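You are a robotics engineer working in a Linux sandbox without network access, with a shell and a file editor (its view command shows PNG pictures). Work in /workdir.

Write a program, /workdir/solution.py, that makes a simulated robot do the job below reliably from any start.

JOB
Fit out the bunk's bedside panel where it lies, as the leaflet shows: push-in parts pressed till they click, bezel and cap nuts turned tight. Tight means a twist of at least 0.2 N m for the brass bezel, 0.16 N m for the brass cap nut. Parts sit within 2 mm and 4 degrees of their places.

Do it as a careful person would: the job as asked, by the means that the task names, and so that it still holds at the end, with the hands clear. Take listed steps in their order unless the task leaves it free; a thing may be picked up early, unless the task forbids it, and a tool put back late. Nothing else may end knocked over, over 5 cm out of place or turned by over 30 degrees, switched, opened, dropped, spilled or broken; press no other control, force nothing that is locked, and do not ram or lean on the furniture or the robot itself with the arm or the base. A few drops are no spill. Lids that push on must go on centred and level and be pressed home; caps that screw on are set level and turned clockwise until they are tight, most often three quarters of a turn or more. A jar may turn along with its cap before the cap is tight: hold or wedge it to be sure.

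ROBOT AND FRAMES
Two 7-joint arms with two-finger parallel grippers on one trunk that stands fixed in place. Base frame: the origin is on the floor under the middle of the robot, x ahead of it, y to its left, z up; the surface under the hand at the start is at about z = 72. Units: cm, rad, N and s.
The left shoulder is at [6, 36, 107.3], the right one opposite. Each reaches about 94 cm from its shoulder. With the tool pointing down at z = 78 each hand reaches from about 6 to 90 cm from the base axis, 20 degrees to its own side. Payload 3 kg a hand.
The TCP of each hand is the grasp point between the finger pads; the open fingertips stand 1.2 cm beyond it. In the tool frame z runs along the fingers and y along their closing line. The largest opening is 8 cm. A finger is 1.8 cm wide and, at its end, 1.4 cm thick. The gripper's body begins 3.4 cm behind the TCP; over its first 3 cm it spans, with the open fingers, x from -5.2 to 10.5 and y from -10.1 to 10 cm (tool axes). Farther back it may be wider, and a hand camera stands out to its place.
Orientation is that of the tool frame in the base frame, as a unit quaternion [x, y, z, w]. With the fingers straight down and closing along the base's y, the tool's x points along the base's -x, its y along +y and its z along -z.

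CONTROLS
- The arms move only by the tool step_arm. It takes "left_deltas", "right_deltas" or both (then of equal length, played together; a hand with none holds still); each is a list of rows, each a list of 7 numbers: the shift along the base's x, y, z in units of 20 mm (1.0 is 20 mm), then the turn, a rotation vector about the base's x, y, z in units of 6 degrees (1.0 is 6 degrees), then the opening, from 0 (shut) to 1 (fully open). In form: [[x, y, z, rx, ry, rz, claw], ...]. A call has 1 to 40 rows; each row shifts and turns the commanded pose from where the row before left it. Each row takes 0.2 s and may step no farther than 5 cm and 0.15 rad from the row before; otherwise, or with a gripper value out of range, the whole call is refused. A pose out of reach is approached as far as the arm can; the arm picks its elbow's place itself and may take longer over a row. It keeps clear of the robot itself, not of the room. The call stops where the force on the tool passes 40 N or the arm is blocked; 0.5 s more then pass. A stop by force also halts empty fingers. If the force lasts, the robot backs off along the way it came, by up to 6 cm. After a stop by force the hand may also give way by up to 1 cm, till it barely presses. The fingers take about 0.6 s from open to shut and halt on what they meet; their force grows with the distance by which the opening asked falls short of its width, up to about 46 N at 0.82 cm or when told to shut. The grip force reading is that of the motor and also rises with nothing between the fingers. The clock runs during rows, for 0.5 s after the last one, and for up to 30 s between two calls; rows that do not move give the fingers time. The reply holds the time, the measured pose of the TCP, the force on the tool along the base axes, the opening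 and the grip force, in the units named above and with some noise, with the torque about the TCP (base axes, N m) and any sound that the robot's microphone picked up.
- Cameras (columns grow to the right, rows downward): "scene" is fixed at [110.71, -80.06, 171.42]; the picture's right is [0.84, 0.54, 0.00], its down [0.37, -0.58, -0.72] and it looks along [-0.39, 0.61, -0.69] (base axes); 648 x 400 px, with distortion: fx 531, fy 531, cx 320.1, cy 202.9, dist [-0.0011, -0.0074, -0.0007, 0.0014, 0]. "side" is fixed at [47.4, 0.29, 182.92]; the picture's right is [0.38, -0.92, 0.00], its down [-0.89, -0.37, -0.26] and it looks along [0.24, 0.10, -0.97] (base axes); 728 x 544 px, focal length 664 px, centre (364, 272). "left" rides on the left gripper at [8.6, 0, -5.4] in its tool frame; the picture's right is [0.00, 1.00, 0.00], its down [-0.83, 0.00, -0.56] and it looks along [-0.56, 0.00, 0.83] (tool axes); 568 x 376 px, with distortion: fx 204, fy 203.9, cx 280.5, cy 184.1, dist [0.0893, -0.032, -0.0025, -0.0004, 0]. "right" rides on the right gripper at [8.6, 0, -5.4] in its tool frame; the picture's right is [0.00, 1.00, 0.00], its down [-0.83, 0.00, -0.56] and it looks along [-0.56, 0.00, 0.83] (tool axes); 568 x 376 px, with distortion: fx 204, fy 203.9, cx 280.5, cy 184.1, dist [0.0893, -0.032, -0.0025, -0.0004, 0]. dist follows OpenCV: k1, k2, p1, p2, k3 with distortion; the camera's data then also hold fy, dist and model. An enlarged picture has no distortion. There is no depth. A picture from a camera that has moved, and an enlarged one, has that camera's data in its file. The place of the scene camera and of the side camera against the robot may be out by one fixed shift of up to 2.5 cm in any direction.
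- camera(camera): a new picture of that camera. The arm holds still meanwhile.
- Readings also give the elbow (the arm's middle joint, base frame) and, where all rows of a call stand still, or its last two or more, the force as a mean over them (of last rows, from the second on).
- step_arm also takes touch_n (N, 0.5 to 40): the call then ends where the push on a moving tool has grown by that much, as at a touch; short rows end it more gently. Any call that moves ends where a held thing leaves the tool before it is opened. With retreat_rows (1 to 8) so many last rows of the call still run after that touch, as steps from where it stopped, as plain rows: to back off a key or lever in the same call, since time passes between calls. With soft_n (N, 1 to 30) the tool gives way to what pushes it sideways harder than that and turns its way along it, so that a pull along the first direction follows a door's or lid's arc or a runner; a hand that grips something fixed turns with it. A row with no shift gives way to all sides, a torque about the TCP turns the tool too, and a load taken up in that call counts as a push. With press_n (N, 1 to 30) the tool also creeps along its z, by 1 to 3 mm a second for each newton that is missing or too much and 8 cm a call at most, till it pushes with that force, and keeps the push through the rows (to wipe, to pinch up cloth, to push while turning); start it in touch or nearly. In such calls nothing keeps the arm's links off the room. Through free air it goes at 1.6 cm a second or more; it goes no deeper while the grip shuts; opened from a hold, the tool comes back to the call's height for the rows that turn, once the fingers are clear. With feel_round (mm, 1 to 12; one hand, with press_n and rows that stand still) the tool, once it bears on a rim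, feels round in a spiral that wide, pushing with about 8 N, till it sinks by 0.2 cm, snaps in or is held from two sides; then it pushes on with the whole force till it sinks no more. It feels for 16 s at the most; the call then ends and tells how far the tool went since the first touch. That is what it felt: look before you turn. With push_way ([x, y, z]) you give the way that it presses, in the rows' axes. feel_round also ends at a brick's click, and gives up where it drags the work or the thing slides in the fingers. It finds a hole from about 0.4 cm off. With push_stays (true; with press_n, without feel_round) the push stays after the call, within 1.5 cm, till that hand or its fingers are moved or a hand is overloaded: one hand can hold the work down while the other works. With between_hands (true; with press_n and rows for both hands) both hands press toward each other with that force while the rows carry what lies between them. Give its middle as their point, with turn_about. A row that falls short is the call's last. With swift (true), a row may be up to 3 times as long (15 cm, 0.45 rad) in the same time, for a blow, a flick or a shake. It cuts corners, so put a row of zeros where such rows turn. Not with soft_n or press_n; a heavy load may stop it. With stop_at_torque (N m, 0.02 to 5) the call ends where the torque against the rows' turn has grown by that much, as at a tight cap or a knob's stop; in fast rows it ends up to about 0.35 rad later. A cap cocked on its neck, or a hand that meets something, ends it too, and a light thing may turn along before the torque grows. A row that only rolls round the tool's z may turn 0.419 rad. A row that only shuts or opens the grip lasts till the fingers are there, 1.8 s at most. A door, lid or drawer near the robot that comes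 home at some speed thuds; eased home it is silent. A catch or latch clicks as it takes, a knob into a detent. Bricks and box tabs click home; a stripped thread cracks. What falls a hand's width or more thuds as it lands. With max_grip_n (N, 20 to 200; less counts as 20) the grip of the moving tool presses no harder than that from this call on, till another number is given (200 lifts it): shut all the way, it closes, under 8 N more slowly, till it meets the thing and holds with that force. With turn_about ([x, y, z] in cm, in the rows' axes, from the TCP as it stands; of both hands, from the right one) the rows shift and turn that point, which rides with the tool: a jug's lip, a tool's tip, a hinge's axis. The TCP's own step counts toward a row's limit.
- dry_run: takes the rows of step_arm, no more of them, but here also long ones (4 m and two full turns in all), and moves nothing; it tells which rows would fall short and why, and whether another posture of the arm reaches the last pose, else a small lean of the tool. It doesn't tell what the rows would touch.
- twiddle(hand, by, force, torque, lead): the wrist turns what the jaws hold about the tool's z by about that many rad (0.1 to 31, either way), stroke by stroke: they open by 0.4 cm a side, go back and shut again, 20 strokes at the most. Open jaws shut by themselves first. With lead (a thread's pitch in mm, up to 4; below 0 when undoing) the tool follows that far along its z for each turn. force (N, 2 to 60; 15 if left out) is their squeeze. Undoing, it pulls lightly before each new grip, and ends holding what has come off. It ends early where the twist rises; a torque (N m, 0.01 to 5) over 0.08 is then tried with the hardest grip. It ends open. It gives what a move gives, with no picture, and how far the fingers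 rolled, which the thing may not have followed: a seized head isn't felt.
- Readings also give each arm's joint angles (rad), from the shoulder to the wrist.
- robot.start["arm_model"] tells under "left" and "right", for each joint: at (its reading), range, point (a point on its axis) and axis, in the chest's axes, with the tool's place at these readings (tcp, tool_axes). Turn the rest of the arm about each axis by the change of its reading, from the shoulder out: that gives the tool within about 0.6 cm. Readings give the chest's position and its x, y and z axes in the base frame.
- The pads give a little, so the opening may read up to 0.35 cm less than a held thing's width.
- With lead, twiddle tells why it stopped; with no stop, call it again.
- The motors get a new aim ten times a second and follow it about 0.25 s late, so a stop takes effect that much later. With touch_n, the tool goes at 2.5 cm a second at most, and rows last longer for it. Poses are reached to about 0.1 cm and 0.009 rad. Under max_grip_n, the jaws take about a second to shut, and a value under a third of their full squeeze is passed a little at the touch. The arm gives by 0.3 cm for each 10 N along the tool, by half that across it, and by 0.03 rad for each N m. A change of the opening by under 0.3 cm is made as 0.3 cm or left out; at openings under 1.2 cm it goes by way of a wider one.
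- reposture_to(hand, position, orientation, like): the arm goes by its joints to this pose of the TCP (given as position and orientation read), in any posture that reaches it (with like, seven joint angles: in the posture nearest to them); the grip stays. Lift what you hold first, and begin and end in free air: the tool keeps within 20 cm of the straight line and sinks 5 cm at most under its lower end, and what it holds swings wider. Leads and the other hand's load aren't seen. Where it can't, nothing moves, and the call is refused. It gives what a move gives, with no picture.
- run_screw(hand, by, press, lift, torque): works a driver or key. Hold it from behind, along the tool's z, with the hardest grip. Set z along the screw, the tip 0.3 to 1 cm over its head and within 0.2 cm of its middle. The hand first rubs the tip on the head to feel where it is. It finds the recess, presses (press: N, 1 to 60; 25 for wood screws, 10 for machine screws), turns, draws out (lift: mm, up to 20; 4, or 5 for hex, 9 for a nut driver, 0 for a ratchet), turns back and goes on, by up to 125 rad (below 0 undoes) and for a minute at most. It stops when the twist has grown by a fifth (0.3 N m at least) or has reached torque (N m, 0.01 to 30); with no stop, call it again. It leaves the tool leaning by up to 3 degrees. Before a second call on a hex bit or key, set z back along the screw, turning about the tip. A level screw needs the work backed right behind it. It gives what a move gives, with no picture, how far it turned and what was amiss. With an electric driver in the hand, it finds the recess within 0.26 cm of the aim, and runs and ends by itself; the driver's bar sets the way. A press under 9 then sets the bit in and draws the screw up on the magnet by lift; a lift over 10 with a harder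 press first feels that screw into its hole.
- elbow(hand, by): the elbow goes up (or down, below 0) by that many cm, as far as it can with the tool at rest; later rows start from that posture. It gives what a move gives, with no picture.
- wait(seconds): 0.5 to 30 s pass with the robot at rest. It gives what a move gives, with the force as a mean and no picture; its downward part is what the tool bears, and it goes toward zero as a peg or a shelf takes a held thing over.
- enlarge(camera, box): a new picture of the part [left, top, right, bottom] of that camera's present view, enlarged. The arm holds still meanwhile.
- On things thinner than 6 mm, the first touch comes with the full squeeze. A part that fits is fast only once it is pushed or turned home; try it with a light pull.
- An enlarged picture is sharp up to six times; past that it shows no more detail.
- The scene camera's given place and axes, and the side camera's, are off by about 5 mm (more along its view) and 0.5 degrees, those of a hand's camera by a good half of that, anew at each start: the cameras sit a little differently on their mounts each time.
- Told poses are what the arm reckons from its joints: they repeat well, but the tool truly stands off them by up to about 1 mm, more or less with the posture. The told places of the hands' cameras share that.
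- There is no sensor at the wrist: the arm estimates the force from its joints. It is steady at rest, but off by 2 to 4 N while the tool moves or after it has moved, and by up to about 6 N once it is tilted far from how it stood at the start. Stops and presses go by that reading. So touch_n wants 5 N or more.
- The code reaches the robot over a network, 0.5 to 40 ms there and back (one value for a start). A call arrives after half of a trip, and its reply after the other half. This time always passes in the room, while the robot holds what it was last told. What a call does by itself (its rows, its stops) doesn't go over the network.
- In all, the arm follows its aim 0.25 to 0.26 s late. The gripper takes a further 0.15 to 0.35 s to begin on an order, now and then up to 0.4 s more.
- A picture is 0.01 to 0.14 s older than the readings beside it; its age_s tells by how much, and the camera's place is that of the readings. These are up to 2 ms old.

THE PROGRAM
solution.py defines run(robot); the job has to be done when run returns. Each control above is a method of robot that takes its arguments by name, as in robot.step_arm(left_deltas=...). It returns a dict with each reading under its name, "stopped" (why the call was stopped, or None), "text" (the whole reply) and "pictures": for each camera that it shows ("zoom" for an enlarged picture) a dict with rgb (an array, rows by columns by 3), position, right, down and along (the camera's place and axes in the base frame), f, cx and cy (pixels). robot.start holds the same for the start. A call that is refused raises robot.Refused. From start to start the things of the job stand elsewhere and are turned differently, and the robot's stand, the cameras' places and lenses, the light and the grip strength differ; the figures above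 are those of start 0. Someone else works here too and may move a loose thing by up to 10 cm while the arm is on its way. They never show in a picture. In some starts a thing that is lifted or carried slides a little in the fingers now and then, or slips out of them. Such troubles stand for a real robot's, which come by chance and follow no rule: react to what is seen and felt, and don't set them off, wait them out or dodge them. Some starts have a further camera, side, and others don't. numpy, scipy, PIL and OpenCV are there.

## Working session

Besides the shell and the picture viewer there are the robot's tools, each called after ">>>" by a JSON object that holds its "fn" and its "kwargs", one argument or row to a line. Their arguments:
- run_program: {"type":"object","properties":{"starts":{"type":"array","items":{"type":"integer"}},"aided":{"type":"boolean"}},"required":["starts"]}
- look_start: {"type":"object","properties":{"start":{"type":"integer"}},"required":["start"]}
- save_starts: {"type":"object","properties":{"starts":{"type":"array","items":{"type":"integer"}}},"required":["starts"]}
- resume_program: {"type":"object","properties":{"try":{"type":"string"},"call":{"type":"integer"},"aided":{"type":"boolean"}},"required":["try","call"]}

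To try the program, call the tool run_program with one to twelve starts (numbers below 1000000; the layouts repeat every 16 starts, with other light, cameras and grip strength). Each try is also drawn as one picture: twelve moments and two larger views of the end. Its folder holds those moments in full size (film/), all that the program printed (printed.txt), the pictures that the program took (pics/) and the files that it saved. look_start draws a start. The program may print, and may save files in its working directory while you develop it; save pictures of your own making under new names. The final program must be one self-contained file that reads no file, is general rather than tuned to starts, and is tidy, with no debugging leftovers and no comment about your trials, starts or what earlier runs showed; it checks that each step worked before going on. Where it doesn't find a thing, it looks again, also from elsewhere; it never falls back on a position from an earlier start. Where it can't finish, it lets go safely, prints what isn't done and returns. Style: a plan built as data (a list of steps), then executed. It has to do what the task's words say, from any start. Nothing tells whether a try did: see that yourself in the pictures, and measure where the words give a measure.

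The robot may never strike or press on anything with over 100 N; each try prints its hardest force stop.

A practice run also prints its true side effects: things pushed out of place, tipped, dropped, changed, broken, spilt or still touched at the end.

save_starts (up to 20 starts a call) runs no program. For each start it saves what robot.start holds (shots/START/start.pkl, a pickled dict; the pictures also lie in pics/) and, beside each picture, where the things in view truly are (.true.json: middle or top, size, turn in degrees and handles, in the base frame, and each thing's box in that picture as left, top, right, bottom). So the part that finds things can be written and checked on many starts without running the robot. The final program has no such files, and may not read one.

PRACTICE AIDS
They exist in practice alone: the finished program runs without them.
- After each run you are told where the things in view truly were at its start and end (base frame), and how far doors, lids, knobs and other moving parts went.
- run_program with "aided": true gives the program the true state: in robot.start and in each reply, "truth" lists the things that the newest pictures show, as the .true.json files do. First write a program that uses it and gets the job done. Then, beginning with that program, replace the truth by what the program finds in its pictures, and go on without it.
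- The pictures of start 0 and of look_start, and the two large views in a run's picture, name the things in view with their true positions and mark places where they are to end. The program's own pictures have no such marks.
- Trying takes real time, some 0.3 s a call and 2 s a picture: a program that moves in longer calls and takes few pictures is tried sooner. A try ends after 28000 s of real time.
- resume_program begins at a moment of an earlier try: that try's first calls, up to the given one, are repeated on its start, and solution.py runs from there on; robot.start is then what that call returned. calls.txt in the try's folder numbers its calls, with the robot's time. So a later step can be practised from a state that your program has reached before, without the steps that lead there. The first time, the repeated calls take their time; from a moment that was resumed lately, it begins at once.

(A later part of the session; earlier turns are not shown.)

```bash
cd /workdir && cat src/c_vision.py src/d_world.py
```

```text
# ------------------------------------------------------------------ seeing

MOUNT = pose((8.6, 0, -5.4), np.array([Y, unit([-0.8276, 0, -0.5614]), unit([-0.5614, 0, 0.8276])]).T)
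FINGER = [(Shape(box(1.9, 1.55, -0.7, 1.25)), pose((0, 0.72, 0))),
          (Shape(box(2.2, 1.15, -1.4, 1.2)), pose((0, 1.65, -1.55), turn(X, 29))),
          (Shape(box(2.4, 2.0, -3.6, -2.2)), pose((0, 1.95, 0)))]
PALM = Shape(box(4.6, 20.4, -10.5, -3.3))

# Log of red to green, of blue to green and of green, against the table's: the mean, then the spread.
HUES = {"table": ((0.0, 0.0, -0.1), (0.04, 0.035, 0.5)), "black": ((0.15, 0.12, -0.8), (0.05, 0.05, 0.5)),
        "white": ((0.16, 0.08, 0.5), (0.05, 0.05, 0.35)), "wood": ((0.3, -0.14, 0.3), (0.05, 0.05, 0.4)),
        "brown": ((0.37, -0.03, -0.15), (0.06, 0.05, 0.35)), "brass": ((0.33, -0.65, 0.0), (0.1, 0.25, 0.6)),
        "orange": ((0.8, -0.45, -0.3), (0.2, 0.25, 0.6)), "blue": ((-0.15, 0.5, -0.4), (0.13, 0.16, 0.6))}
# How far a hue in the picture speaks for a thing of a colour; hues that are not named speak against it.
SHOWS = {"black": {"black": 1, "white": -0.3}, "white": {"white": 1, "black": 0.2},
         "metal": {"white": 1, "brass": 1, "wood": 0.5, "black": 0.2, "table": -0.1},
         "wood": {"wood": 1, "brown": 0.3, "brass": 0}, "brown": {"brown": 1, "wood": -0.2, "black": -0.3},
         "brass": {"brass": 1, "wood": 0.3, "white": 0}, "orange": {"orange": 1, "brown": 0},
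         "blue": {"blue": 1, "black": 0}, "table": {"table": 1},
         "rack": {"black": 1, "wood": 0.3, "brown": 0.3, "white": 0, "brass": 0},
         "panel": {"wood": 1, "white": 0.3, "brown": 0.3, "brass": 0},
         "paper": {"white": 1, "wood": 0.5, "black": 0.5, "brown": 0.3, "brass": 0.3}}
SPEAKS = {colour: np.array([hues.get(hue, -1) for hue in HUES], np.float32) for colour, hues in SHOWS.items()}


def camera_pose(picture):
    axes = np.array([picture["right"], picture["down"], picture["along"]]).T
    return pose(picture["position"], Rotation.from_matrix(axes).as_matrix())


def sample(image, uv):
    uv = uv.astype(np.float32)
    return cv2.remap(image, uv[..., 0], uv[..., 1], cv2.INTER_LINEAR, borderMode=cv2.BORDER_REPLICATE)


class View:
    """A picture of a hand's camera, with the place of the hand and of its fingers."""

    def __init__(self, picture, arm):
        self.arm, self.rgb, self.focal = arm, picture["rgb"], picture["f"]
        self.centre = np.array([picture["cx"] - 0.5, picture["cy"]])
        self.size = np.array(self.rgb.shape[1::-1])
        self.tool = shifted(camera_pose(picture) @ inv(MOUNT), arm.told_offset)
        sides = [self.tool @ pose(R=turn(Z, a)) @ pose(arm.opening / 2 * Y) for a in (0, 180)]
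        self.hand = [Body("hand", shape, "hand", side @ T) for side in sides for shape, T in FINGER]
        self.hand.append(Body("hand", PALM, "hand", self.tool))

    @property
    def camera(self):
        return self.tool @ self.arm.mount

    @property
    def eye(self):
        return self.camera[:3, 3]

    def pixel(self, P):
        """The pixels of points given in the camera's frame."""
        return P[..., :2] / np.maximum(P[..., 2:], 0.1) * self.focal + self.centre

    def project(self, P):
        return self.pixel(apply(inv(self.camera), P))

    def within(self, uv, margin=4):
        return ((uv > margin) & (uv < self.size - 1 - margin)).all(-1)

    def rays(self, uv):
        return unit(np.c_[(uv - self.centre) / self.focal, np.ones(len(uv))]) @ self.camera[:3, :3].T

    def on_level(self, uv, z):
        """Where the rays of pixels meet a height."""
        rays = self.rays(np.atleast_2d(uv))
        return self.eye + rays * (z - self.eye[2]) / np.minimum(rays[:, 2:], -1e-3)

    def scale(self, P):
        """Pixels to the centimetre at a point."""
        return self.focal / max(apply(inv(self.camera), P)[2], 3.0)

    def sees(self, P, bodies):
        """Which points lie in the picture with nothing before them."""
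        seen = self.within(self.project(P))
        rays, reach = unit(P - self.eye), norm(P - self.eye)
        for body in [*bodies, *self.hand]:
            if seen.any():
                seen[seen] = body.cast(self.eye, rays[seen]) > reach[seen] - 0.05
        return seen

    @cached_property
    def levels(self):
        """The picture at full, half, quarter and eighth size."""
        images = [self.rgb.astype(np.float32)]
        for _ in range(3):
            images.append(cv2.pyrDown(images[-1]))
        return [cv2.GaussianBlur(images[0], (0, 0), 1.0), *images[1:]]

    @cached_property
    def grain(self):
        """The steps in colour that noise and texture alone make, at each level."""
        return [0.5 + np.median(norm(image[1:] - image[:-1])) for image in self.levels]

    @cached_property
    def flows(self):
        """How clearly an edge runs at each pixel, as a vector of twice the angle of its normal."""
        flows = []
        for image, grain in zip(self.levels, self.grain):
            gy, gx = np.gradient(image, axis=(0, 1))
            flow = np.dstack([(gx * gx - gy * gy).sum(2), (2 * gx * gy).sum(2)])
            flow /= (gx * gx + gy * gy).sum(2, keepdims=True) + (4 * grain) ** 2
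            flows.append(cv2.GaussianBlur(flow, (0, 0), 0.7))
        return flows

    @cached_property
    def hues(self):
        """How likely each hue is at each pixel of the half-size picture."""
        r, g, b = np.moveaxis(np.log((self.levels[1] / self.arm.table_rgb + 0.07) / 1.07), 2, 0)
        features = np.dstack([r - g, b - g, g])
        odds = np.dstack([(1 + (((features - mean) / sigma) ** 2).sum(2) / 6) ** -4.5 / np.prod(sigma)
                          for mean, sigma in HUES.values()])
        return (odds / odds.sum(2, keepdims=True)).astype(np.float32)

    def seek(self, uv, normal, blur):
        """For points on edges: how far along its normal each finds an edge, and how clear that is."""
        level = int(np.clip(np.log2(blur / 2.5), 0, 3))
        size, steps = 2 ** level, np.arange(-2.5 * blur / 2 ** level - 1.5, 2.5 * blur / 2 ** level + 1.6, 0.5)
        line = uv[:, None] / size + steps[:, None] * normal[:, None]
        tangent = normal[:, None, ::-1] * [1, -1]
        profile = sum(sample(self.levels[level], line + k * tangent) for k in (-2, -1, 0, 1, 2)) / 5
        slope = norm(profile[:, 2:] - profile[:, :-2])
        before, here, after, steps = slope[:, :-2], slope[:, 1:-1], slope[:, 2:], steps[2:-2]
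        peaks = here * (here >= before) * (here > after)
        best = np.arange(len(uv)), np.argmax(np.sqrt(peaks) * np.exp(-0.5 * (steps * size / blur) ** 2), 1)
        bend = np.minimum(before[best] - 2 * here[best] + after[best], -1e-6)
        offset = size * (steps[best[1]] + np.clip(0.25 * (before[best] - after[best]) / bend, -0.5, 0.5))
        return offset, np.clip((peaks[best] / self.grain[level] - 1.0) / 2.5, 0, 1)


class Edges:
    """The edges of some bodies that a view should show, in the camera's frame."""

    def __init__(self, view, bodies, others):
        points, tangents = [], []
        for body in bodies:
            P, D = body.shape.outline(apply(inv(body.pose), view.eye))
            points.append(apply(body.pose, P))
            tangents.append(D @ body.pose[:3, :3].T * body.shape.spacing)
        P, D = np.vstack(points), np.vstack(tangents)
        seen = view.sees(P, [*bodies, *others])
        self.view, self.points, self.ends = view, P[seen], P[seen] + 0.01 * D[seen]

    def project(self, to_camera):
        """Pixels, normals and lengths in the picture."""
        uv = self.view.pixel(apply(to_camera, self.points))
        step = self.view.pixel(apply(to_camera, self.ends)) - uv
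        return uv, unit(step[..., ::-1] * [-1, 1]), 100 * norm(step)


@dataclass
class Fit:
    """How bodies have to move to lie on the edges in some pictures, and how well they then do."""
    move: np.ndarray
    twist: np.ndarray
    length: float       # pixels of edge that should show
    found: float        # pixels of edge that do
    doubt: np.ndarray   # what is left of the spread of the twist

    @property
    def quality(self):
        return self.found / (self.length + 20)

    @property
    def evidence(self):
        return self.found - 0.35 * self.length


def twist_spread(shift, degrees):
    return np.r_[np.broadcast_to(shift, 3), np.radians(np.broadcast_to(degrees, 3))] + 1e-6


class Fitter:
    """Moves bodies together, by a twist in a given frame, until their edges lie on those of the pictures.

    With twelve spreads instead of six, the camera's mount is fitted as well.
    """

    def __init__(self, views, bodies, others, frame, sigma):
        self.views, self.bodies, self.others, self.frame, self.sigma = views, bodies, others, frame, sigma
        self.scale = max(view.scale(frame[:3, 3]) for view in views)
        self.lever = min(max(body.shape.radius for body in bodies), 12.0)

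    def move(self, twist):
        return self.frame @ motion(twist[..., :6]) @ inv(self.frame)

    def to_camera(self, view, twist, since):
        camera = view.camera @ motion(twist[6:]) if len(self.sigma) > 6 else view.camera
        return inv(camera) @ self.move(twist) @ inv(self.move(since))

    def edges(self, twist):
        bodies = [body.at(self.move(twist) @ body.pose) for body in self.bodies]
        return [e for e in (Edges(view, bodies, self.others) for view in self.views) if len(e.points)]

    def unsure(self, sigma):
        """How many pixels edges may be off at such a spread."""
        return self.scale * np.hypot(sigma[:3].max(), 0.7 * self.lever * sigma[3:6].max())

    def settle(self, twist, blur):
        """Least squares on the nearest edges, looked for ever more narrowly."""
        blurs = np.r_[np.geomspace(np.clip(blur, 2, 30), 1.5, 7), 1.5, 1.5]
        steps = 1e-4 * np.eye(len(twist))
        for i, blur in enumerate(blurs):
            if i % 3 == 0:
                since, edges = twist, self.edges(twist)
            normal, side, length, found = np.diag(self.sigma ** -2), -twist / self.sigma ** 2, 0, 0
            for edge in edges:
                uv, n, pixels = edge.project(self.to_camera(edge.view, twist, since))
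                offset, clear = edge.view.seek(uv, n, blur)
                moved = np.array([self.to_camera(edge.view, twist + step, since) for step in steps])
                J = ((edge.view.pixel(apply(moved, edge.points)) - uv) * n).sum(2) / 1e-4
                weight = clear * np.minimum(pixels / (3 * blur), 1) / (1 + (offset / (0.7 * blur)) ** 2) ** 2
                normal = normal + J * weight @ J.T / blur ** 2
                side = side + J @ (weight * offset) / blur ** 2
                length += pixels.sum()
                found += (pixels * clear * np.exp(-0.5 * (offset / 1.3) ** 2)).sum()
            twist = twist + np.linalg.solve(normal, side)
        return Fit(self.move(twist), twist, length, found, np.sqrt(np.diag(np.linalg.inv(normal))))

    def flow(self, edges, twists, blur):
        """How well the edges run along those of the pictures for each of many twists."""
        level, total = int(np.clip(np.log2(blur / 1.5), 0, 3)), 0
        for edge in edges:
            to_camera = inv(edge.view.camera)
            _, n, pixels = edge.project(to_camera)
            some = slice(None, None, len(n) // 200 + 1)
            uv = edge.view.pixel(apply(to_camera @ self.move(twists), edge.points[some]))
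            wanted = np.c_[n[:, 0] ** 2 - n[:, 1] ** 2, 2 * n[:, 0] * n[:, 1]] * pixels[:, None]
            total = total + (sample(edge.view.flows[level], uv / 2 ** level) * wanted[some]).sum((1, 2))
        return total + np.zeros(len(twists))

    def guesses(self, count=3):
        """The most promising of many twists drawn from the spread."""
        random, edges = np.random.default_rng(0), self.edges(np.zeros(6))
        blur, sigma = self.unsure(self.sigma) / 3, self.sigma * 1.3
        twists = random.normal(size=(1500, 6)) * sigma
        scores, best = self.flow(edges, twists, blur), []
        for _ in range(count):
            twist = twists[np.argmax(scores)]
            scores[norm((twists - twist)[:, :3] / sigma[:3]) < 0.7] = -np.inf
            for shrink in (3, 6):
                near = twist + random.normal(size=(250, 6)) * sigma / shrink
                twist = near[np.argmax(self.flow(edges, near, blur * 2 / shrink))]
            best.append(twist)
        return best

    def best(self):
        blur = self.unsure(self.sigma)
        fits = [self.settle(np.zeros(len(self.sigma)), blur)]
        if len(self.sigma) == 6 and blur > 3:
            fits += [self.settle(twist, blur / 4) for twist in self.guesses()]
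        return max(fits, key=lambda fit: fit.evidence - 0.01 * fit.length * ((fit.twist / self.sigma) ** 2).sum() / 2)


# --------------------------------------------------- what is known to be where

@dataclass(eq=False)
class Part(Body):
    kind: Kind = None
    fitted: bool = False
    views: list = field(default_factory=list)     # the close pictures of it since it last moved
    failures: list = field(default_factory=list)  # the tool's poses in which gripping it failed


class World:
    def __init__(self):
        self.table_z = 72.0
        self.panel = Body("panel", PANEL, "panel")
        self.leaflet = Body("leaflet", LEAFLET, "paper")
        self.rack, self.block = Body("rack", RACK, "rack"), Body("peg block", BLOCK, "black")
        self.jig = Body("jig", JIG, "black")
        self.parts = [Part(step.part, KINDS[step.part].shape, KINDS[step.part].colour, kind=KINDS[step.part])
                      for step in PLAN]

    @property
    def fixtures(self):
        return [b for b in (self.panel, self.jig, self.rack, self.block, self.leaflet) if b.pose is not None]

    def bodies(self, but=()):
        return [b for b in self.fixtures + self.parts if b.pose is not None and b not in but]

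    def loose(self, name=None):
        return [p for p in self.parts if not p.fitted and name in (None, p.name)]

    def set_panel(self, T):
        self.panel.pose, self.jig.pose = T, raised(T, -PANEL_HEIGHT)
        self.table_z = self.jig.pose[2, 3]


class Scan:
    """A view held against the bodies that are known: what it shows that they do not explain."""

    def __init__(self, view, world, but=()):
        self.view, self.world, self.known = view, world, world.bodies(but)
        rows, columns = view.hues.shape[:2]
        self.uv = 2 * grid(range(rows), range(columns))[:, ::-1]
        rays = view.rays(self.uv)
        depths = np.array([(world.table_z - view.eye[2]) / np.minimum(rays[:, 2], -1e-3)]
                          + [body.cast(view.eye, rays) for body in self.known + view.hand])
        self.depth = depths.min(0).reshape(rows, columns).astype(np.float32)
        self.hits = view.eye + self.depth[..., None] * rays.reshape(rows, columns, 3)
        label = depths.argmin(0).reshape(rows, columns)
        colours = ["table"] + [body.colour for body in self.known + view.hand]
        pixels = view.focal / np.median(self.depth) / 2
        self.kernel = np.ones((2 * int(0.2 * pixels + 1) + 1,) * 2, np.uint8)
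        self.blind = self.grown(label > len(self.known))
        for i, body in enumerate(self.known, 1):
            if body is world.leaflet:
                self.blind |= self.grown(label == i)
            if body is world.panel:
                self.blind |= (label == i) & (self.hits[..., 2] < body.pose[2, 3] - 0.15)
        expected = np.zeros(view.hues.shape, bool)
        for colour in set(colours) - {"hand"}:
            expected |= self.grown(np.equal(colours, colour)[label])[..., None] & (SPEAKS[colour] > 0)
        self.odd = view.hues * ~expected * ~self.blind[..., None]
        self.open_table = label == 0

    def grown(self, mask):
        return cv2.dilate(mask.astype(np.uint8), self.kernel) > 0

    @cached_property
    def on_table(self):
        """The pixels that show the table or what stands on it."""
        x, y = self.hits[..., 0], self.hits[..., 1]
        green = (self.view.hues[..., 0] > 0.8) & (x > 35) & (x < 120) & (abs(y) < 90) & ~self.blind
        _, label, stats, _ = cv2.connectedComponentsWithStats(green.astype(np.uint8), connectivity=4)
        large = green & (stats[label, cv2.CC_STAT_AREA] > 0.1 * stats[1:, cv2.CC_STAT_AREA].max(initial=0))
        mask = (~self.open_table).astype(np.uint8)
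        if large.any():
            cv2.fillConvexPoly(mask, cv2.convexHull(cv2.findNonZero(large.astype(np.uint8))), 1)
        return cv2.erode(mask, np.ones((3, 3), np.uint8)) > 0

    def blobs(self, colours):
        """Unexplained patches that things of these colours could make, the largest first."""
        found = []
        for hue in {hue for colour in colours for hue in np.flatnonzero(SPEAKS[colour] == 1)[:1]}:
            mask = (self.odd[..., hue] > 0.5) & self.on_table
            count, label = cv2.connectedComponents(cv2.morphologyEx(mask.astype(np.uint8), cv2.MORPH_CLOSE,
                                                                    self.kernel))
            for i in range(1, count):
                where = (label == i) & mask
                area = ((2 * self.depth[where] / self.view.focal) ** 2).sum()
                if area > 0.9:
                    found.append(Blob(hue, area, self.uv[where.ravel()], self.hits[where]))
        return sorted(found, key=lambda blob: -blob.area)

    def silhouette(self, body, count=700):
        """Points that fill a body's outline, points just around it, and the area that each stands for."""
        uv = self.view.project(apply(body.pose, body.shape.corners))
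        step = np.sqrt(np.prod(np.ptp(uv, axis=0)) / count)
        us, vs = (np.arange(low - 2 * step, high + 2 * step, step) for low, high in zip(uv.min(0), uv.max(0)))
        rays = self.view.rays(grid(us, vs))
        depth = body.cast(self.view.eye, rays).reshape(len(us), len(vs)).astype(np.float32)
        inside = np.isfinite(depth)
        beside = cv2.erode(np.minimum(depth, 1e4), np.ones((5, 5), np.uint8))
        around = (beside < 1e3) & (cv2.dilate(inside.astype(np.uint8), np.ones((3, 3), np.uint8)) == 0)
        return (self.view.eye + rays[inside.ravel()] * depth[inside, None],
                self.view.eye + rays[around.ravel()] * beside[around, None],
                (step / self.view.scale(body.middle)) ** 2)

    def support(self, colour):
        """For each pixel: how it speaks for a thing of that colour, how much of it is new, and its depth."""
        speaks = SPEAKS[colour]
        new = self.odd @ np.maximum(speaks, 0) * self.on_table
        return np.dstack([new + self.view.hues @ np.minimum(speaks, 0) * ~self.blind, new, self.depth])

    def cover(self, body, support, shifts=np.zeros((1, 3)), count=700):
        """For each shift of a body: the area that speaks for it, the area in sight, and the whole area."""
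        inside, around, area = self.silhouette(body, count)
        P = np.vstack([inside, around])[None] + shifts[:, None]
        uv = self.view.project(P)
        speaks, new, depth = np.moveaxis(sample(support, uv / 2), 2, 0)
        seen = self.view.within(uv, 0) & (norm(P - self.view.eye) < depth + 0.3)
        n = len(inside)
        score = (speaks * seen)[:, :n].sum(1) - 0.5 * (new * seen)[:, n:].sum(1)
        return score * area, seen[:, :n].sum(1) * area, n * area

    def shows(self, part):
        """Whether a part is at its place, or None where too little of that place is in sight."""
        if not self.view.within(self.view.project(part.middle)):
            return None
        inside = self.silhouette(part)[0]
        seen = self.view.sees(inside, [body for body in self.known if body is not part])
        if seen.mean() < 0.7:
            return None
        speaks = self.view.hues @ np.maximum(SPEAKS[part.colour], 0)
        return sample(speaks, self.view.project(inside[seen])[None] / 2).mean() > 0.2


@dataclass
class Blob:
    hue: int
    area: float
    uv: np.ndarray
    behind: np.ndarray  # the points of the known surfaces that its pixels hide

    @property
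    def middle(self):
        return self.behind.mean(0)

    def levels(self, world):
        """The heights of the surfaces that it may lie on."""
        tops = [world.panel.pose[2, 3]] + [b.pose[2, 3] + b.shape.high[2] for b in (world.rack, world.block)]
        shares = [(np.abs(self.behind[:, 2] - z) < 0.03).mean() for z in tops]
        return [z for z, share in zip([*tops, world.table_z], [*shares, 1.2 - sum(shares)]) if share > 0.3]


@dataclass
class Match:
    name: str
    pose: np.ndarray
    score: float
    cover: float = 0.0
    quality: float = 0.0
    in_sight: float = 0.0

    @property
    def good(self):
        return self.quality > 0.4 and self.cover > 0.25 and self.in_sight > 0.55


def settle_lying(views, body, others, shift=0.2, degrees=3.0, lift=0.04, lean=0.3):
    """Fits a body that lies on a level surface."""
    frame = pose(body.middle)
    return Fitter(views, [body], others, frame, twist_spread((shift, shift, lift), (lean, lean, degrees))).best()


def candidates(scan, blob, name):
    """The best few ways in which a kind of part covers a blob."""
    kind, view = KINDS[name], scan.view
    support, found = scan.support(kind.colour), []
    for z, (i, rest) in itertools.product(blob.levels(scan.world), enumerate(kind.rests)):
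        spots = view.on_level(blob.uv, z + apply(rest, kind.shape.middle)[2])[:, :2]
        centre = spots.mean(0)
        reach = np.clip(np.ptp(spots, axis=0) / 2 - 0.3 * kind.shape.radius, 0.8, 5)
        step = max(0.27, np.sqrt(np.prod(reach) / 40))
        shifts = grid(*[spread(-r, r, step) for r in reach], [0])
        spins = kind.round and abs(rest[2, 2]) > 0.99
        yaws = [0] if spins else np.arange(0, 360, 15 if kind.shape.radius < 4 else 6)
        ways = []
        for yaw in yaws:
            body = Body(name, kind.shape, kind.colour, placed(*centre, z, yaw) @ rest)
            scores = scan.cover(body, support, shifts, 250)[0]
            ways.append((scores.max(), yaw, shifted(body.pose, shifts[scores.argmax()])))
        for _ in range(4):
            if ways:
                score, yaw, T = max(ways, key=lambda way: way[0])
                found.append(Match(name, T, score))
                ways = [way for way in ways if abs(wrapped(way[1] - yaw)) > 60]
    return found


def judged(scan, match):
    """A candidate after its edges were fitted, with a score of edges and colour together."""
    kind, view = KINDS[match.name], scan.view
    body = Body(match.name, kind.shape, kind.colour, match.pose)
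    fit = settle_lying([view], body, scan.known, 0.25, 5.0)
    body.pose = fit.move @ body.pose
    (area,), (seen,), whole = scan.cover(body, scan.support(kind.colour))
    usual = angle_between(body.pose[2, :3], kind.rests[0][2, :3]) < 20
    score = fit.evidence / view.scale(body.middle) + 1.5 * area + 1.0 * usual
    return Match(match.name, body.pose, score, area / (seen + 0.1), fit.quality, seen / (whole + 0.1))


def identify(scan, blob, names):
    """The kind of part and the pose that explain a blob best."""
    found = [match for name in names if SPEAKS[KINDS[name].colour][blob.hue] == 1
             for match in candidates(scan, blob, name)]
    tried = []
    for match in sorted(found, key=lambda match: -match.score):
        first = all(other.name != match.name for other in tried)
        if match.score > 0.4 and len(tried) < 14 and (first or match.score > 0.7 * tried[0].score):
            tried.append(match)
    return max((judged(scan, match) for match in tried), key=lambda match: match.score, default=None)


def find_large(scans, body, z, xs, ys, yaws):
    """The pose within these bounds at which the outline of a large body takes in most of its colour."""
    supports = [cv2.pyrDown(scan.support(body.colour)[..., 0]) for scan in scans]

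    def taken_in(place):
        corners, total = apply(placed(*place[:2], z, place[2]), body.shape.corners), 0
        for scan, support in zip(scans, supports):
            outline = cv2.convexHull(np.clip(4 * scan.view.project(corners), -1e5, 1e5).astype(np.int32))
            total += np.vdot(cv2.fillConvexPoly(np.zeros_like(support), outline, 1, shift=4), support)
        return total

    best = max(grid(spread(*xs, 2), spread(*ys, 2), spread(*yaws, 6)), key=taken_in)
    for size in (1, 1, 0.5, 0.5, 0.25):
        best = max(best + size * grid([0, -1, 1], [0, -1, 1], [0, -3, 3]), key=taken_in)
    return placed(*best[:2], z, best[2])
```

```bash
cd /workdir && cat src/e_arm.py src/f_planner.py
```

```text
# ----------------------------------------------------------------- the arms

DOWN = np.diag([-1.0, 1.0, -1.0])
UPPER_ARM, FOREARM, FOREARM_BEND, WRIST_OFFSET, HAND_LENGTH = 32.66, 39.28, 0.212, 8.8, 20.7
ROLL_MIDDLE, ROLL_RANGE = -0.785, 2.862
OPEN = 8.0


class Trouble(Exception):
    """Something did not go as it was meant to."""


def pointing(p, yaw, tilt=0.0):
    """A pose with the fingers down; a tilt above zero lowers the camera's side."""
    return pose(p, turn(Z, yaw) @ turn(Y, -tilt) @ DOWN)


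def lean_of(tools):
    return angle_between(tools[..., :3, 2], -Z)


def swing_and_yaw(tool):
    """An orientation as a yaw that is followed by a swing, given as a rotation vector."""
    swing = unit(np.cross(-Z, tool[:3, 2])) * np.radians(lean_of(tool))
    return swing, heading(-Rotation.from_rotvec(-swing).apply(tool[:3, 0]))


def dot(a, b):
    return (a * b).sum(-1, keepdims=True)


@dataclass
class Posture:
    """The arm with its elbow up."""
    slack: np.ndarray   # what is left of its reach
    twist: np.ndarray   # joint 5
    bend: np.ndarray    # joint 6
    roll: np.ndarray    # joint 7, from the middle of its range
    housing: np.ndarray  # points along the axis of joint 6

    @property
    def cost(self):
        room = ROLL_RANGE - abs(self.roll)
        possible = (self.slack > 0.08) & (self.slack < 45) & (room > 0.25) & (self.bend > 0.15) & (abs(self.twist) < 1.9)
        strain = (0.6 / np.maximum(self.slack + 0.1, 0.1) + np.clip(1 - room / 0.7, 0, 1)
                  + 3 * np.clip(0.5 - self.bend, 0, 1) + 2 * np.clip(abs(self.twist) - 1.3, 0, 1))
        return np.where(possible, strain, np.inf)


class Arm:
    def __init__(self, robot, readings, name):
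        self.robot, self.readings, self.name = robot, readings, name
        self.side = 1 if name == "left" else -1
        self.shoulder = np.add(readings["chest position"], (6, 36 * self.side, 0))
        self.lens = robot.start["pictures"][name]
        self.told_offset = self.pose[:3, 3] - (camera_pose(self.lens) @ inv(MOUNT))[:3, 3]
        self.mount, self.table_rgb = MOUNT.copy(), None
        self.asked, self.parked = OPEN, False
        self.held, self.grip = None, None  # the part in the hand, and its pose in the tool's frame

    def call(self, control, **arguments):
        reply = getattr(self.robot, control)(**arguments)
        self.readings.update(reply)
        if self.held:
            self.held.pose = self.pose @ self.grip
        return reply

    def read(self, name):
        return np.array(self.readings[f"{self.name}_{name}"], float)

    @property
    def pose(self):
        return pose(self.read("position"), Rotation.from_quat(self.read("orientation")).as_matrix())

    @property
    def opening(self):
        return float(self.read("gripper_width"))

    def posture(self, tools):
        x, z = tools[..., :3, 0], tools[..., :3, 2]
        flange = tools[..., :3, 3] - HAND_LENGTH * z - self.shoulder
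        forearm = unit(flange * [1, 1, 0])
        for _ in range(6):
            offset = unit(forearm - dot(forearm, z) * z)
            wrist = flange - WRIST_OFFSET * offset
            reach, out = norm(wrist)[..., None], unit(wrist * [1, 1, 0])
            cosine = (FOREARM ** 2 + reach ** 2 - UPPER_ARM ** 2) / (2 * FOREARM * reach)
            slope = np.arcsin(wrist[..., 2:] / reach) - np.arccos(np.clip(cosine, -1, 1)) - FOREARM_BEND
            forearm = np.cos(slope) * out + np.sin(slope) * Z
        level = np.cross(Z, out)
        twist = np.arctan2(dot(z, level), dot(z, np.cross(level, forearm)))
        roll = -self.side * np.arctan2(dot(x, np.cross(offset, z)), -dot(x, offset))
        roll = np.radians(wrapped(np.degrees(roll - ROLL_MIDDLE)))
        housing = np.stack([self.shoulder + wrist + side * np.cross(offset, z) for side in (-7, 0, 7)], -2)
        return Posture(UPPER_ARM + FOREARM - reach[..., 0], twist[..., 0], np.radians(angle_between(forearm, z)),
                       roll[..., 0], housing)

    def way(self, start, goal, stride=3.5):
        """Poses that lead from one pose to another, with the yaw going the way that the wrist allows."""
        (swing0, yaw0), (swing1, yaw1) = swing_and_yaw(start), swing_and_yaw(goal)
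        ends = np.array([start, goal])
        bearings, rolls = heading(ends[:, :3, 3] - self.shoulder), np.degrees(self.posture(ends).roll)
        foreseen = bearings[1] - bearings[0] + self.side * (rolls[1] - rolls[0])
        spin = foreseen + wrapped(yaw1 - yaw0 - foreseen)
        shift, angle = goal[:3, 3] - start[:3, 3], norm(swing1 - swing0) + np.radians(abs(spin))
        rows = int(np.ceil(max(norm(shift) / stride, angle / 0.14, 1)))
        return [pose(start[:3, 3] + t * shift, Rotation.from_rotvec(swing0 + t * (swing1 - swing0)).as_matrix()
                     @ turn(Z, yaw0 + t * spin) @ DOWN) for t in np.arange(1, rows + 1) / rows]

    def follow(self, poses, opening=None, **options):
        """Moves through poses, one to a row, and gives the robot's reply."""
        self.asked, self.parked = self.asked if opening is None else opening, False
        rows = [[*(b[:3, 3] - a[:3, 3]) / 2, *np.degrees(rotvec(b[:3, :3] @ a[:3, :3].T)) / 6, self.asked / OPEN]
                for a, b in zip([self.pose, *poses], poses)]
        for i in range(0, len(rows), 40):
            reply = self.call("step_arm", **{f"{self.name}_deltas": np.array(rows[i:i + 40]).tolist()}, **options)
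            if reply["stopped"]:
                break
        return reply

    def go(self, goal, opening=None, stride=2.0, rest=1, **options):
        """Moves in a straight line."""
        return self.follow(self.way(self.pose, goal, stride) + [goal] * rest, opening, **options)

    def stay(self, rows, opening=None, **options):
        return self.follow([self.pose] * rows, opening, **options)

    def picture(self, box):
        box = [int(round(edge)) for edge in box]
        return View(self.robot.enlarge(camera=self.name, box=box)["pictures"]["zoom"], self)

    def wide(self):
        return self.picture([0, 0, *self.lens["rgb"].shape[1::-1]])

    def zoom(self, points, margin=0.5):
        """An enlarged picture that holds the points and so many centimetres around them."""
        lens, size = self.lens, np.array(self.lens["rgb"].shape[1::-1])
        P = apply(inv(self.pose @ self.mount), points)
        depth = np.maximum(P[:, 2:], 1.0)
        flat = np.clip(P[:, :2] / depth, -1.3, 1.3)
        r2, (k1, k2) = np.minimum(dot(flat, flat), 2.5), lens["dist"][:2]
        uv = flat * (1 + k1 * r2 + k2 * r2 ** 2) * lens["f"] + [lens["cx"], lens["cy"]]
        reach = margin * lens["f"] / depth
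        low, high = np.clip((uv - reach).min(0), 0, size), np.clip((uv + reach).max(0), 0, size)
        half = size / 2 * np.clip(((high - low) / size).max(), 1 / 6, 1)
        middle = np.clip((low + high) / 2, half, size - half)
        return self.picture([*middle - half, *middle + half])


# -------------------------------------------------------- room for the hand

def ring(r, z):
    return np.array([turn(Z, a) @ (r, 0, z) for a in range(0, 360, 30)])


FINGER_POINTS = np.vstack([grid([-0.9, 0, 0.9], [0, 0.72, 1.45], [1.2]),
                           grid([-0.9, 0.9], [0, 0.72, 1.45], [0.3, -0.6]),
                           grid([-1.1, 0, 1.1], [2.05], [-1.4]), grid([-1.2, 0, 1.2], [1.2, 2.0, 2.7], [-2.3])])
BODY_POINTS = np.vstack([grid([-2, 0, 2], spread(-10, 10, 1.7), [-3.45]),
                         grid([-2.2, 2.2], spread(-10, 10, 2), [-7, -10.5]),
                         grid([-5.2, -3.6], [-1.5, 0, 1.5], [-4.2, -6.3, -8.5]),
                         *[grid([x], [-1.3, 0, 1.3], [z]) for x, z in ((9.64, -4.7), (7.56, -6.1), (11.04, -6.77))],
                         [(4.5, 0, -8.3), (6.5, 0, -7.3)], ring(4.7, -11), ring(4.7, -14), ring(4.7, -17)])
CELL, MAP_CORNER, MAP_CELLS = 0.1, np.array([30.0, -85.0]), np.array([1000, 1700])


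def finger_points(tools, widths, gaps):
    """Points around the room that the fingers sweep between a width and a wider gap."""
    half = np.where(FINGER_POINTS[:, 1] > 0.3, np.reshape(gaps, (-1, 1)), np.reshape(widths, (-1, 1))) / 2
    one = FINGER_POINTS + half[..., None] * Y
    return apply(tools, np.concatenate([one, one * [1, -1, 1]], 1))


def cells_of(P):
    return np.clip(np.rint((P[..., :2] - MAP_CORNER) / CELL).astype(int), 0, MAP_CELLS - 1)


@cache
def tops_of(shape, packed_pose):
    """The cells that a shape covers and its height over each."""
    body = Body("", shape, "", np.frombuffer(packed_pose).reshape(4, 4))
    cells = cells_of(apply(body.pose, shape.corners))
    rows, columns = (np.arange(low, high + 1) for low, high in zip(cells.min(0), cells.max(0)))
    spots = grid(rows, columns, [0]) * CELL + [*MAP_CORNER, 150]
    tops = 150 - body.cast(spots, np.tile(-Z, (len(spots), 1)))
    return np.ix_(rows, columns), tops.reshape(len(rows), len(columns))


class Heights:
    """How high things stand over each spot, with narrow and wide margins around them."""

    def __init__(self, world, but=(), coming=()):
        self.floor = world.table_z
        self.exact = np.full(MAP_CELLS, self.floor, np.float32)
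        for body in [*world.bodies(but), *coming]:
            window, tops = tops_of(body.shape, body.pose.tobytes())
            self.exact[window] = np.maximum(self.exact[window], tops)
        self.tight, self.roomy, self.wide = (cv2.dilate(self.exact, np.ones((n, n), np.uint8)) for n in (3, 15, 81))

    @staticmethod
    def over(tops, P):
        cells = cells_of(P)
        return P[..., 2] - tops[cells[..., 0], cells[..., 1]]

    def room(self, arm, tools, widths, gaps):
        """How far each tool could sink before it comes too near to something, and what crowding costs."""
        fingers, body = finger_points(tools, widths, gaps), apply(tools, BODY_POINTS)
        tips = self.over(self.tight, fingers).min(1)
        hand = np.minimum(self.over(self.roomy, body).min(1),
                          self.over(self.wide, arm.posture(tools).housing).min(1) - 5.6)
        beside = self.over(self.roomy, fingers).min(1) < np.minimum(tips, 0.3) - 0.1
        crowding = 0.8 * beside + 0.5 * np.clip((0.3 - tips) / 0.2, 0, 1) + 2 * np.clip((0.8 - hand) / 0.55, 0, 1)
        return np.minimum(tips - 0.1, hand - 0.25), crowding

    def hidden(self, tools, spot):
        """Whether something stands between the hand's camera and a spot."""
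        eyes = apply(tools, MOUNT[:3, 3])[:, None]
        return self.over(self.tight, spot + spread(0.15, 0.9, 0.07)[:, None] * (eyes - spot)).min(1) < 0

    def cruise(self, arm, way):
        """The height at which the TCP has to go for the hand and what it holds to clear all along a way."""
        tools = np.array(way)
        points = [finger_points(tools, 0, OPEN), finger_points(tools, 0, arm.opening), apply(tools, BODY_POINTS)]
        if arm.held:
            points.append(apply(tools @ arm.grip, arm.held.shape.hull))
        P = np.concatenate(points, 1)
        near = cv2.dilate(self.roomy, np.ones((21, 21), np.uint8))
        room = np.minimum(self.over(near, P).min(1) - 1.2, P[..., 2].min(1) - self.floor - 4.3)
        return np.where(room < 0, tools[:, 2, 3] - room, 0).max()


# ------------------------------------------------------------------- grasps

@dataclass
class Grasps:
    tools: np.ndarray   # in the part's frame
    widths: np.ndarray
    gaps: np.ndarray    # the opening with which the fingers come and go
    costs: np.ndarray


class Contact:
    """How the pads of many tools meet a shape when they close on it from a gap."""

    def __init__(self, shape, tools, gap=OPEN, spacing=0.3):
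        pad = grid(spread(-0.85, 0.85, spacing), [0], spread(-0.55, 1.15, spacing))
        lines = np.repeat(tools[:, :3, 1], len(pad), 0)
        depths = [shape.cast(apply(tools, pad + side * gap / 2 * Y).reshape(-1, 3), -side * lines) for side in (1, -1)]
        faces = gap / 2 - np.minimum(depths, 99).reshape(2, len(tools), len(pad))
        outer = faces.max(2)
        touches = faces > outer[..., None] - 0.06
        spots = (touches[..., None] * pad).sum(2) / touches.sum(2)[..., None]
        radii = touches * norm(pad - spots[:, :, None])
        self.tools, self.widths = tools.copy(), outer.sum(0)
        self.tools[:, :3, 3] += tools[:, :3, 1] * (outer[0] - outer[1])[:, None] / 2
        self.spot, self.skew = spots.mean(0), norm(spots[0] - spots[1])
        self.span, self.moment = radii.max(2).min(0), radii.mean(2).min(0)
        self.hull = apply(np.linalg.inv(self.tools), shape.hull)

    @property
    def sound(self):
        """Whether the pads have a hold and no other part of the hand is in the way."""
        hull = self.hull
        by_finger = hull * [1, 0, 1] + (np.abs(hull) - self.widths[:, None, None] / 2) * Y
        clear = (PALM.distance(hull).min(1) > 0.25) & (norm(hull - MOUNT[:3, 3]).min(1) > 3.0)
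        for link, T in FINGER[1:]:
            clear &= link.distance(apply(inv(T), by_finger)).min(1) > 0
        return clear & (self.widths > 0.4) & (self.widths < OPEN - 0.7) & (self.span > 0.22)

    @property
    def costs(self):
        return 0.5 / (0.25 + self.span) + 0.05 / (0.03 + self.moment) + abs(self.spot[:, 0])


def pinch_grasps(shape, axis, points, web=None):
    """The grasps that close along one axis of a shape, from all round that axis."""
    tools = np.array([pose(p, np.array([np.cross(y, z), y, z]).T) for p in points for y in (axis, -axis)
                      for z in (turn(axis, a) @ np.roll(axis, 1) for a in range(0, 360, 15))])
    contact = Contact(shape, tools, 2.0 if web else OPEN)
    tools, widths, sound = contact.tools, contact.widths, contact.sound & (contact.skew < 0.1)
    gaps = np.minimum(widths + web if web else np.full(len(tools), np.ptp(shape.hull @ axis) + 1.0), OPEN)
    if web:
        sound &= shape.distance(finger_points(tools, gaps, gaps)).min(1) > 0
    lever = norm(np.cross(shape.middle - apply(tools, contact.spot[:, None])[:, 0], tools[:, :3, 1]))
    out_of_sight = np.maximum(contact.hull[..., 0].max(1) - 8.5, 0)
    costs = contact.costs + 0.15 * lever + 0.6 * out_of_sight + 3.0 * bool(web)
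    return [values[sound] for values in (tools, widths, gaps, costs)]


@cache
def grasps_of(kind):
    pinches = [pinch_grasps(kind.shape, *pinch) for pinch in kind.pinches]
    return Grasps(*(np.concatenate(values) for values in zip(*pinches)))


def rough_grasps(part, arms, heights):
    """Grasps for a part at the end of the reach or in a corner: on whatever edges and faces the pads can meet."""
    arm = min(arms, key=lambda arm: norm(arm.shoulder - part.middle))
    points, tools = apply(part.pose, part.shape.hull), []
    far = norm(arm.shoulder - part.middle) > 85
    bearings = heading(part.middle - arm.shoulder) + (spread(-60, 60, 6) if far else spread(-180, 174, 6))
    for bearing, lean, side in itertools.product(bearings, spread(0, 45, 4) if far else (0, 15, 30), (1, -1)):
        own = points @ turn(Z, bearing)
        (near, right, low), (beyond, left, top) = own.min(0), own.max(0)
        if left - right < OPEN - 0.5:
            spots = grid(spread(near, beyond, max(0.35, (beyond - near) / 14)), [(left + right) / 2],
                         spread(low + 1.4, top + 1.1, 0.3)) @ turn(Z, bearing).T
            tools += [pointing(p, bearing + 90 - 90 * side, side * lean) for p in spots]
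    tools = np.reshape(tools, (-1, 4, 4))
    tools = tools[np.isfinite(arm.posture(tools).cost)]
    tools = tools[::len(tools) // 12000 + 1]
    extents = np.ptp(tools[:, :3, 1] @ points.T, axis=1)
    tools = tools[heights.room(arm, tools, extents, extents + 1)[0] > 0]
    contact = Contact(part.shape, inv(part.pose) @ tools[::len(tools) // 2500 + 1], spacing=0.15)
    extents = np.ptp(contact.hull[..., 1], axis=1)
    short, skew = 1 - contact.widths / extents, contact.skew / extents
    sound = contact.sound & (short < 0.06) & (skew < 0.4)
    costs = contact.costs + 30 * short + 3 * skew + 0.3 * abs(contact.hull[..., 0].mean(1))
    best = np.argsort(np.where(sound, costs, np.inf))[:min(sound.sum(), 500)]
    return Grasps(contact.tools[best], contact.widths[best], np.minimum(extents[best] + 1, OPEN), costs[best])


# ---------------------------------------------------------- planning a move

SPINS = np.array([placed(yaw=yaw) for yaw in range(0, 360, 15)])
SPOTS = np.vstack([grid([-9.0, -1.5, 9.0], [-16, -8, 0.5, 8, 16], [0]),
                   grid([-14, -6], [-38, -29, 29, 38], [-PANEL_HEIGHT])])
MOVE_COST = 4.0


@dataclass
class Place:
    """Where a part lies or can be put."""
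    pose: np.ndarray
    cost: float = 0.0
    host: Body = None       # what it goes into
    travel: float = 0.0     # how far it goes into that
    step: Step = None       # the step of the plan, if this is its seat

    def poses(self, kind):
        """The poses that all come to the same here."""
        alike = [pose(R=R) for R in kind.alike] if self.step else []
        return self.pose @ (SPINS if kind.round else np.array([np.eye(4), *alike]))


@dataclass
class Move:
    arm: Arm
    grasp: np.ndarray   # the tool's pose in the part's frame
    width: float
    gap: float
    place: Place
    goal: np.ndarray    # the part's pose there
    cost: float
    rough: bool         # whether the part may turn as the fingers close


class Planner:
    """Finds the cheapest series of moves that brings a part to its seat, with room for what is coming."""

    def __init__(self, world, arms, part, step, coming=()):
        self.world, self.arms, self.part, self.kind = world, arms, part, part.kind
        self.grasps, self.heights = grasps_of(part.kind), Heights(world, [part], coming)
        self.seat = Place(world.panel.pose @ step.seat, 0.0, world.panel, step.travel, step)

    def rate(self, place, grasps, heights):
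        """For each arm and grasp: what it costs to hold the part so at a place, and the tool's pose for that."""
        step, tools = place.step, place.poses(self.kind)[:, None] @ grasps.tools
        leans = lean_of(tools)
        most = 61 if step is None else 1 if step.how == "screw" else 46
        spare = step.travel - step.hold if step and step.hold else 0
        foot = place.pose[:3, 3] + place.travel * Z if place.host else apply(place.pose, self.kind.shape.middle)
        costs = np.full((len(self.arms), *leans.shape), np.inf)
        for a, arm in enumerate(self.arms):
            k, g = np.nonzero((leans < most) & (abs(tools[..., 2, 1]) < 0.2))
            strain = arm.posture(tools[k, g]).cost
            k, g, strain = (values[np.isfinite(strain)] for values in (k, g, strain))
            if len(k):
                room, crowding = heights.room(arm, tools[k, g], grasps.widths[g], grasps.gaps[g])
                blind = heights.hidden(pose((place.travel + 2) * Z) @ tools[k, g], foot + 0.3 * Z)
                sight = np.array([leans[k, g], np.maximum(-tools[k, g, 2, 0], 0), blind]).T @ (
                    (0.17, 4, 3) if step else (0.015, 0.5, 1.5))
                short = (room < 0) * (1 - 0.5 * room)
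                costs[a, k, g] = np.where(room < -spare, np.inf, strain + crowding + sight + short)
        return costs.min(1), tools[costs.argmin(1), np.arange(len(grasps.tools))]

    def stations(self, rests):
        """The places where the part can be put down to be gripped anew."""
        kind, heights, places = self.kind, self.heights, []
        for rest, spot in itertools.product(rests, SPOTS):
            hull = apply(rest, kind.shape.hull)
            feet, on_end = hull[hull[:, 2] < 0.06], abs(rest[2, 2]) > 0.9
            steady = np.ptp(feet[:, :2], axis=0).max() > 0.4 * hull[:, 2].max()
            for yaw in [] if not steady else [0] if kind.round and on_end else range(0, 360, 30):
                T = self.world.panel.pose @ placed(*spot, yaw)
                borne = (np.abs(heights.over(heights.exact, apply(T, feet))) < 0.1).mean() > 0.95
                if borne and heights.over(heights.roomy, apply(T, hull)).min() > -0.05 and self.on_table(T, hull):
                    places.append(Place(T @ rest, 1.5 * (kind.round and not on_end)))
        if self.part.name == "peg":
            block = self.world.block
            places += [Place(block.pose @ placed(0, y, 0.4), 0.0, block, 1.4) for y in (-2.4, 2.4)]
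        return places

    def on_table(self, T, hull):
        return apply(inv(self.world.panel.pose) @ T, hull)[:, 0].min() > -18.5

    def routes(self, rests):
        """Places to go to, each with the least cost of the moves that are still needed from there."""
        places = [self.seat, *self.stations(rests)]
        holds = np.array([self.rate(place, self.grasps, self.heights)[0] for place in places])
        costs, onward = [place.cost for place in places], np.r_[0, np.full(len(places) - 1, np.inf)]
        for _ in range(4):
            ends = (holds + (onward + costs)[:, None, None]).min(0) + self.grasps.costs + MOVE_COST
            onward[1:] = (holds[1:] + ends).min((1, 2))
        return sorted(((cost, place) for cost, place in zip(onward + costs, places) if np.isfinite(cost)),
                      key=lambda route: route[0])

    def can_grip(self):
        return np.isfinite(self.rate(Place(self.part.pose), self.grasps, self.heights)[0]).any()

    def best_move(self, routes, grasps, heights):
        part, best = self.part, None
        picks, pick_tools = self.rate(Place(part.pose), grasps, heights)
        for tool in part.failures:
            picks += 3.0 * (np.abs(pick_tools - tool).max((2, 3)) < 0.3)
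        picks += grasps.costs + MOVE_COST
        for onward, place in routes:
            if onward + picks.min() >= (best.cost if best else np.inf):
                break
            holds, tools = self.rate(place, grasps, self.heights)
            a, g = np.unravel_index((picks + holds).argmin(), picks.shape)
            cost, grasp = picks[a, g] + holds[a, g] + onward, inv(part.pose) @ pick_tools[a, g]
            if cost < (best.cost if best else np.inf):
                best = Move(self.arms[a], grasp, grasps.widths[g], grasps.gaps[g], place, tools[a, g] @ inv(grasp),
                            cost, grasps is not self.grasps)
        return best

    def plan(self, aside=False):
        """The move to make next, or None if the part cannot be brought to its seat."""
        kind, up = self.kind, self.part.pose[2, :3]
        heights = Heights(self.world, [self.part]) if aside else self.heights
        direct = None if aside else self.best_move([(0, self.seat)], self.grasps, heights)
        if direct and direct.cost < 9.5:
            return direct

        def as_it_lies(T):
            return T[2, :3] @ up > 0.9 or kind.round and abs(T[2, 2] - up[2]) < 0.2

        for rests in ([rest for rest in kind.rests if rest[2, 2] > 0.99 or as_it_lies(rest)], kind.rests):
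            routes = [(cost, place) for cost, place in self.routes(rests) if not (aside and place.step)]
            move = self.best_move(routes, self.grasps, heights)
            if routes and (move is None or move.arm.posture(self.part.pose @ move.grasp).slack < 0.5):
                rough = rough_grasps(self.part, self.arms, heights)
                level = [(cost, place) for cost, place in routes if not place.host and as_it_lies(place.pose)]
                moves = [move, self.best_move(level, rough, heights) if len(rough.tools) else None]
                move = min(filter(None, moves), key=lambda move: move.cost, default=None)
            if move:
                return move
        return None
```

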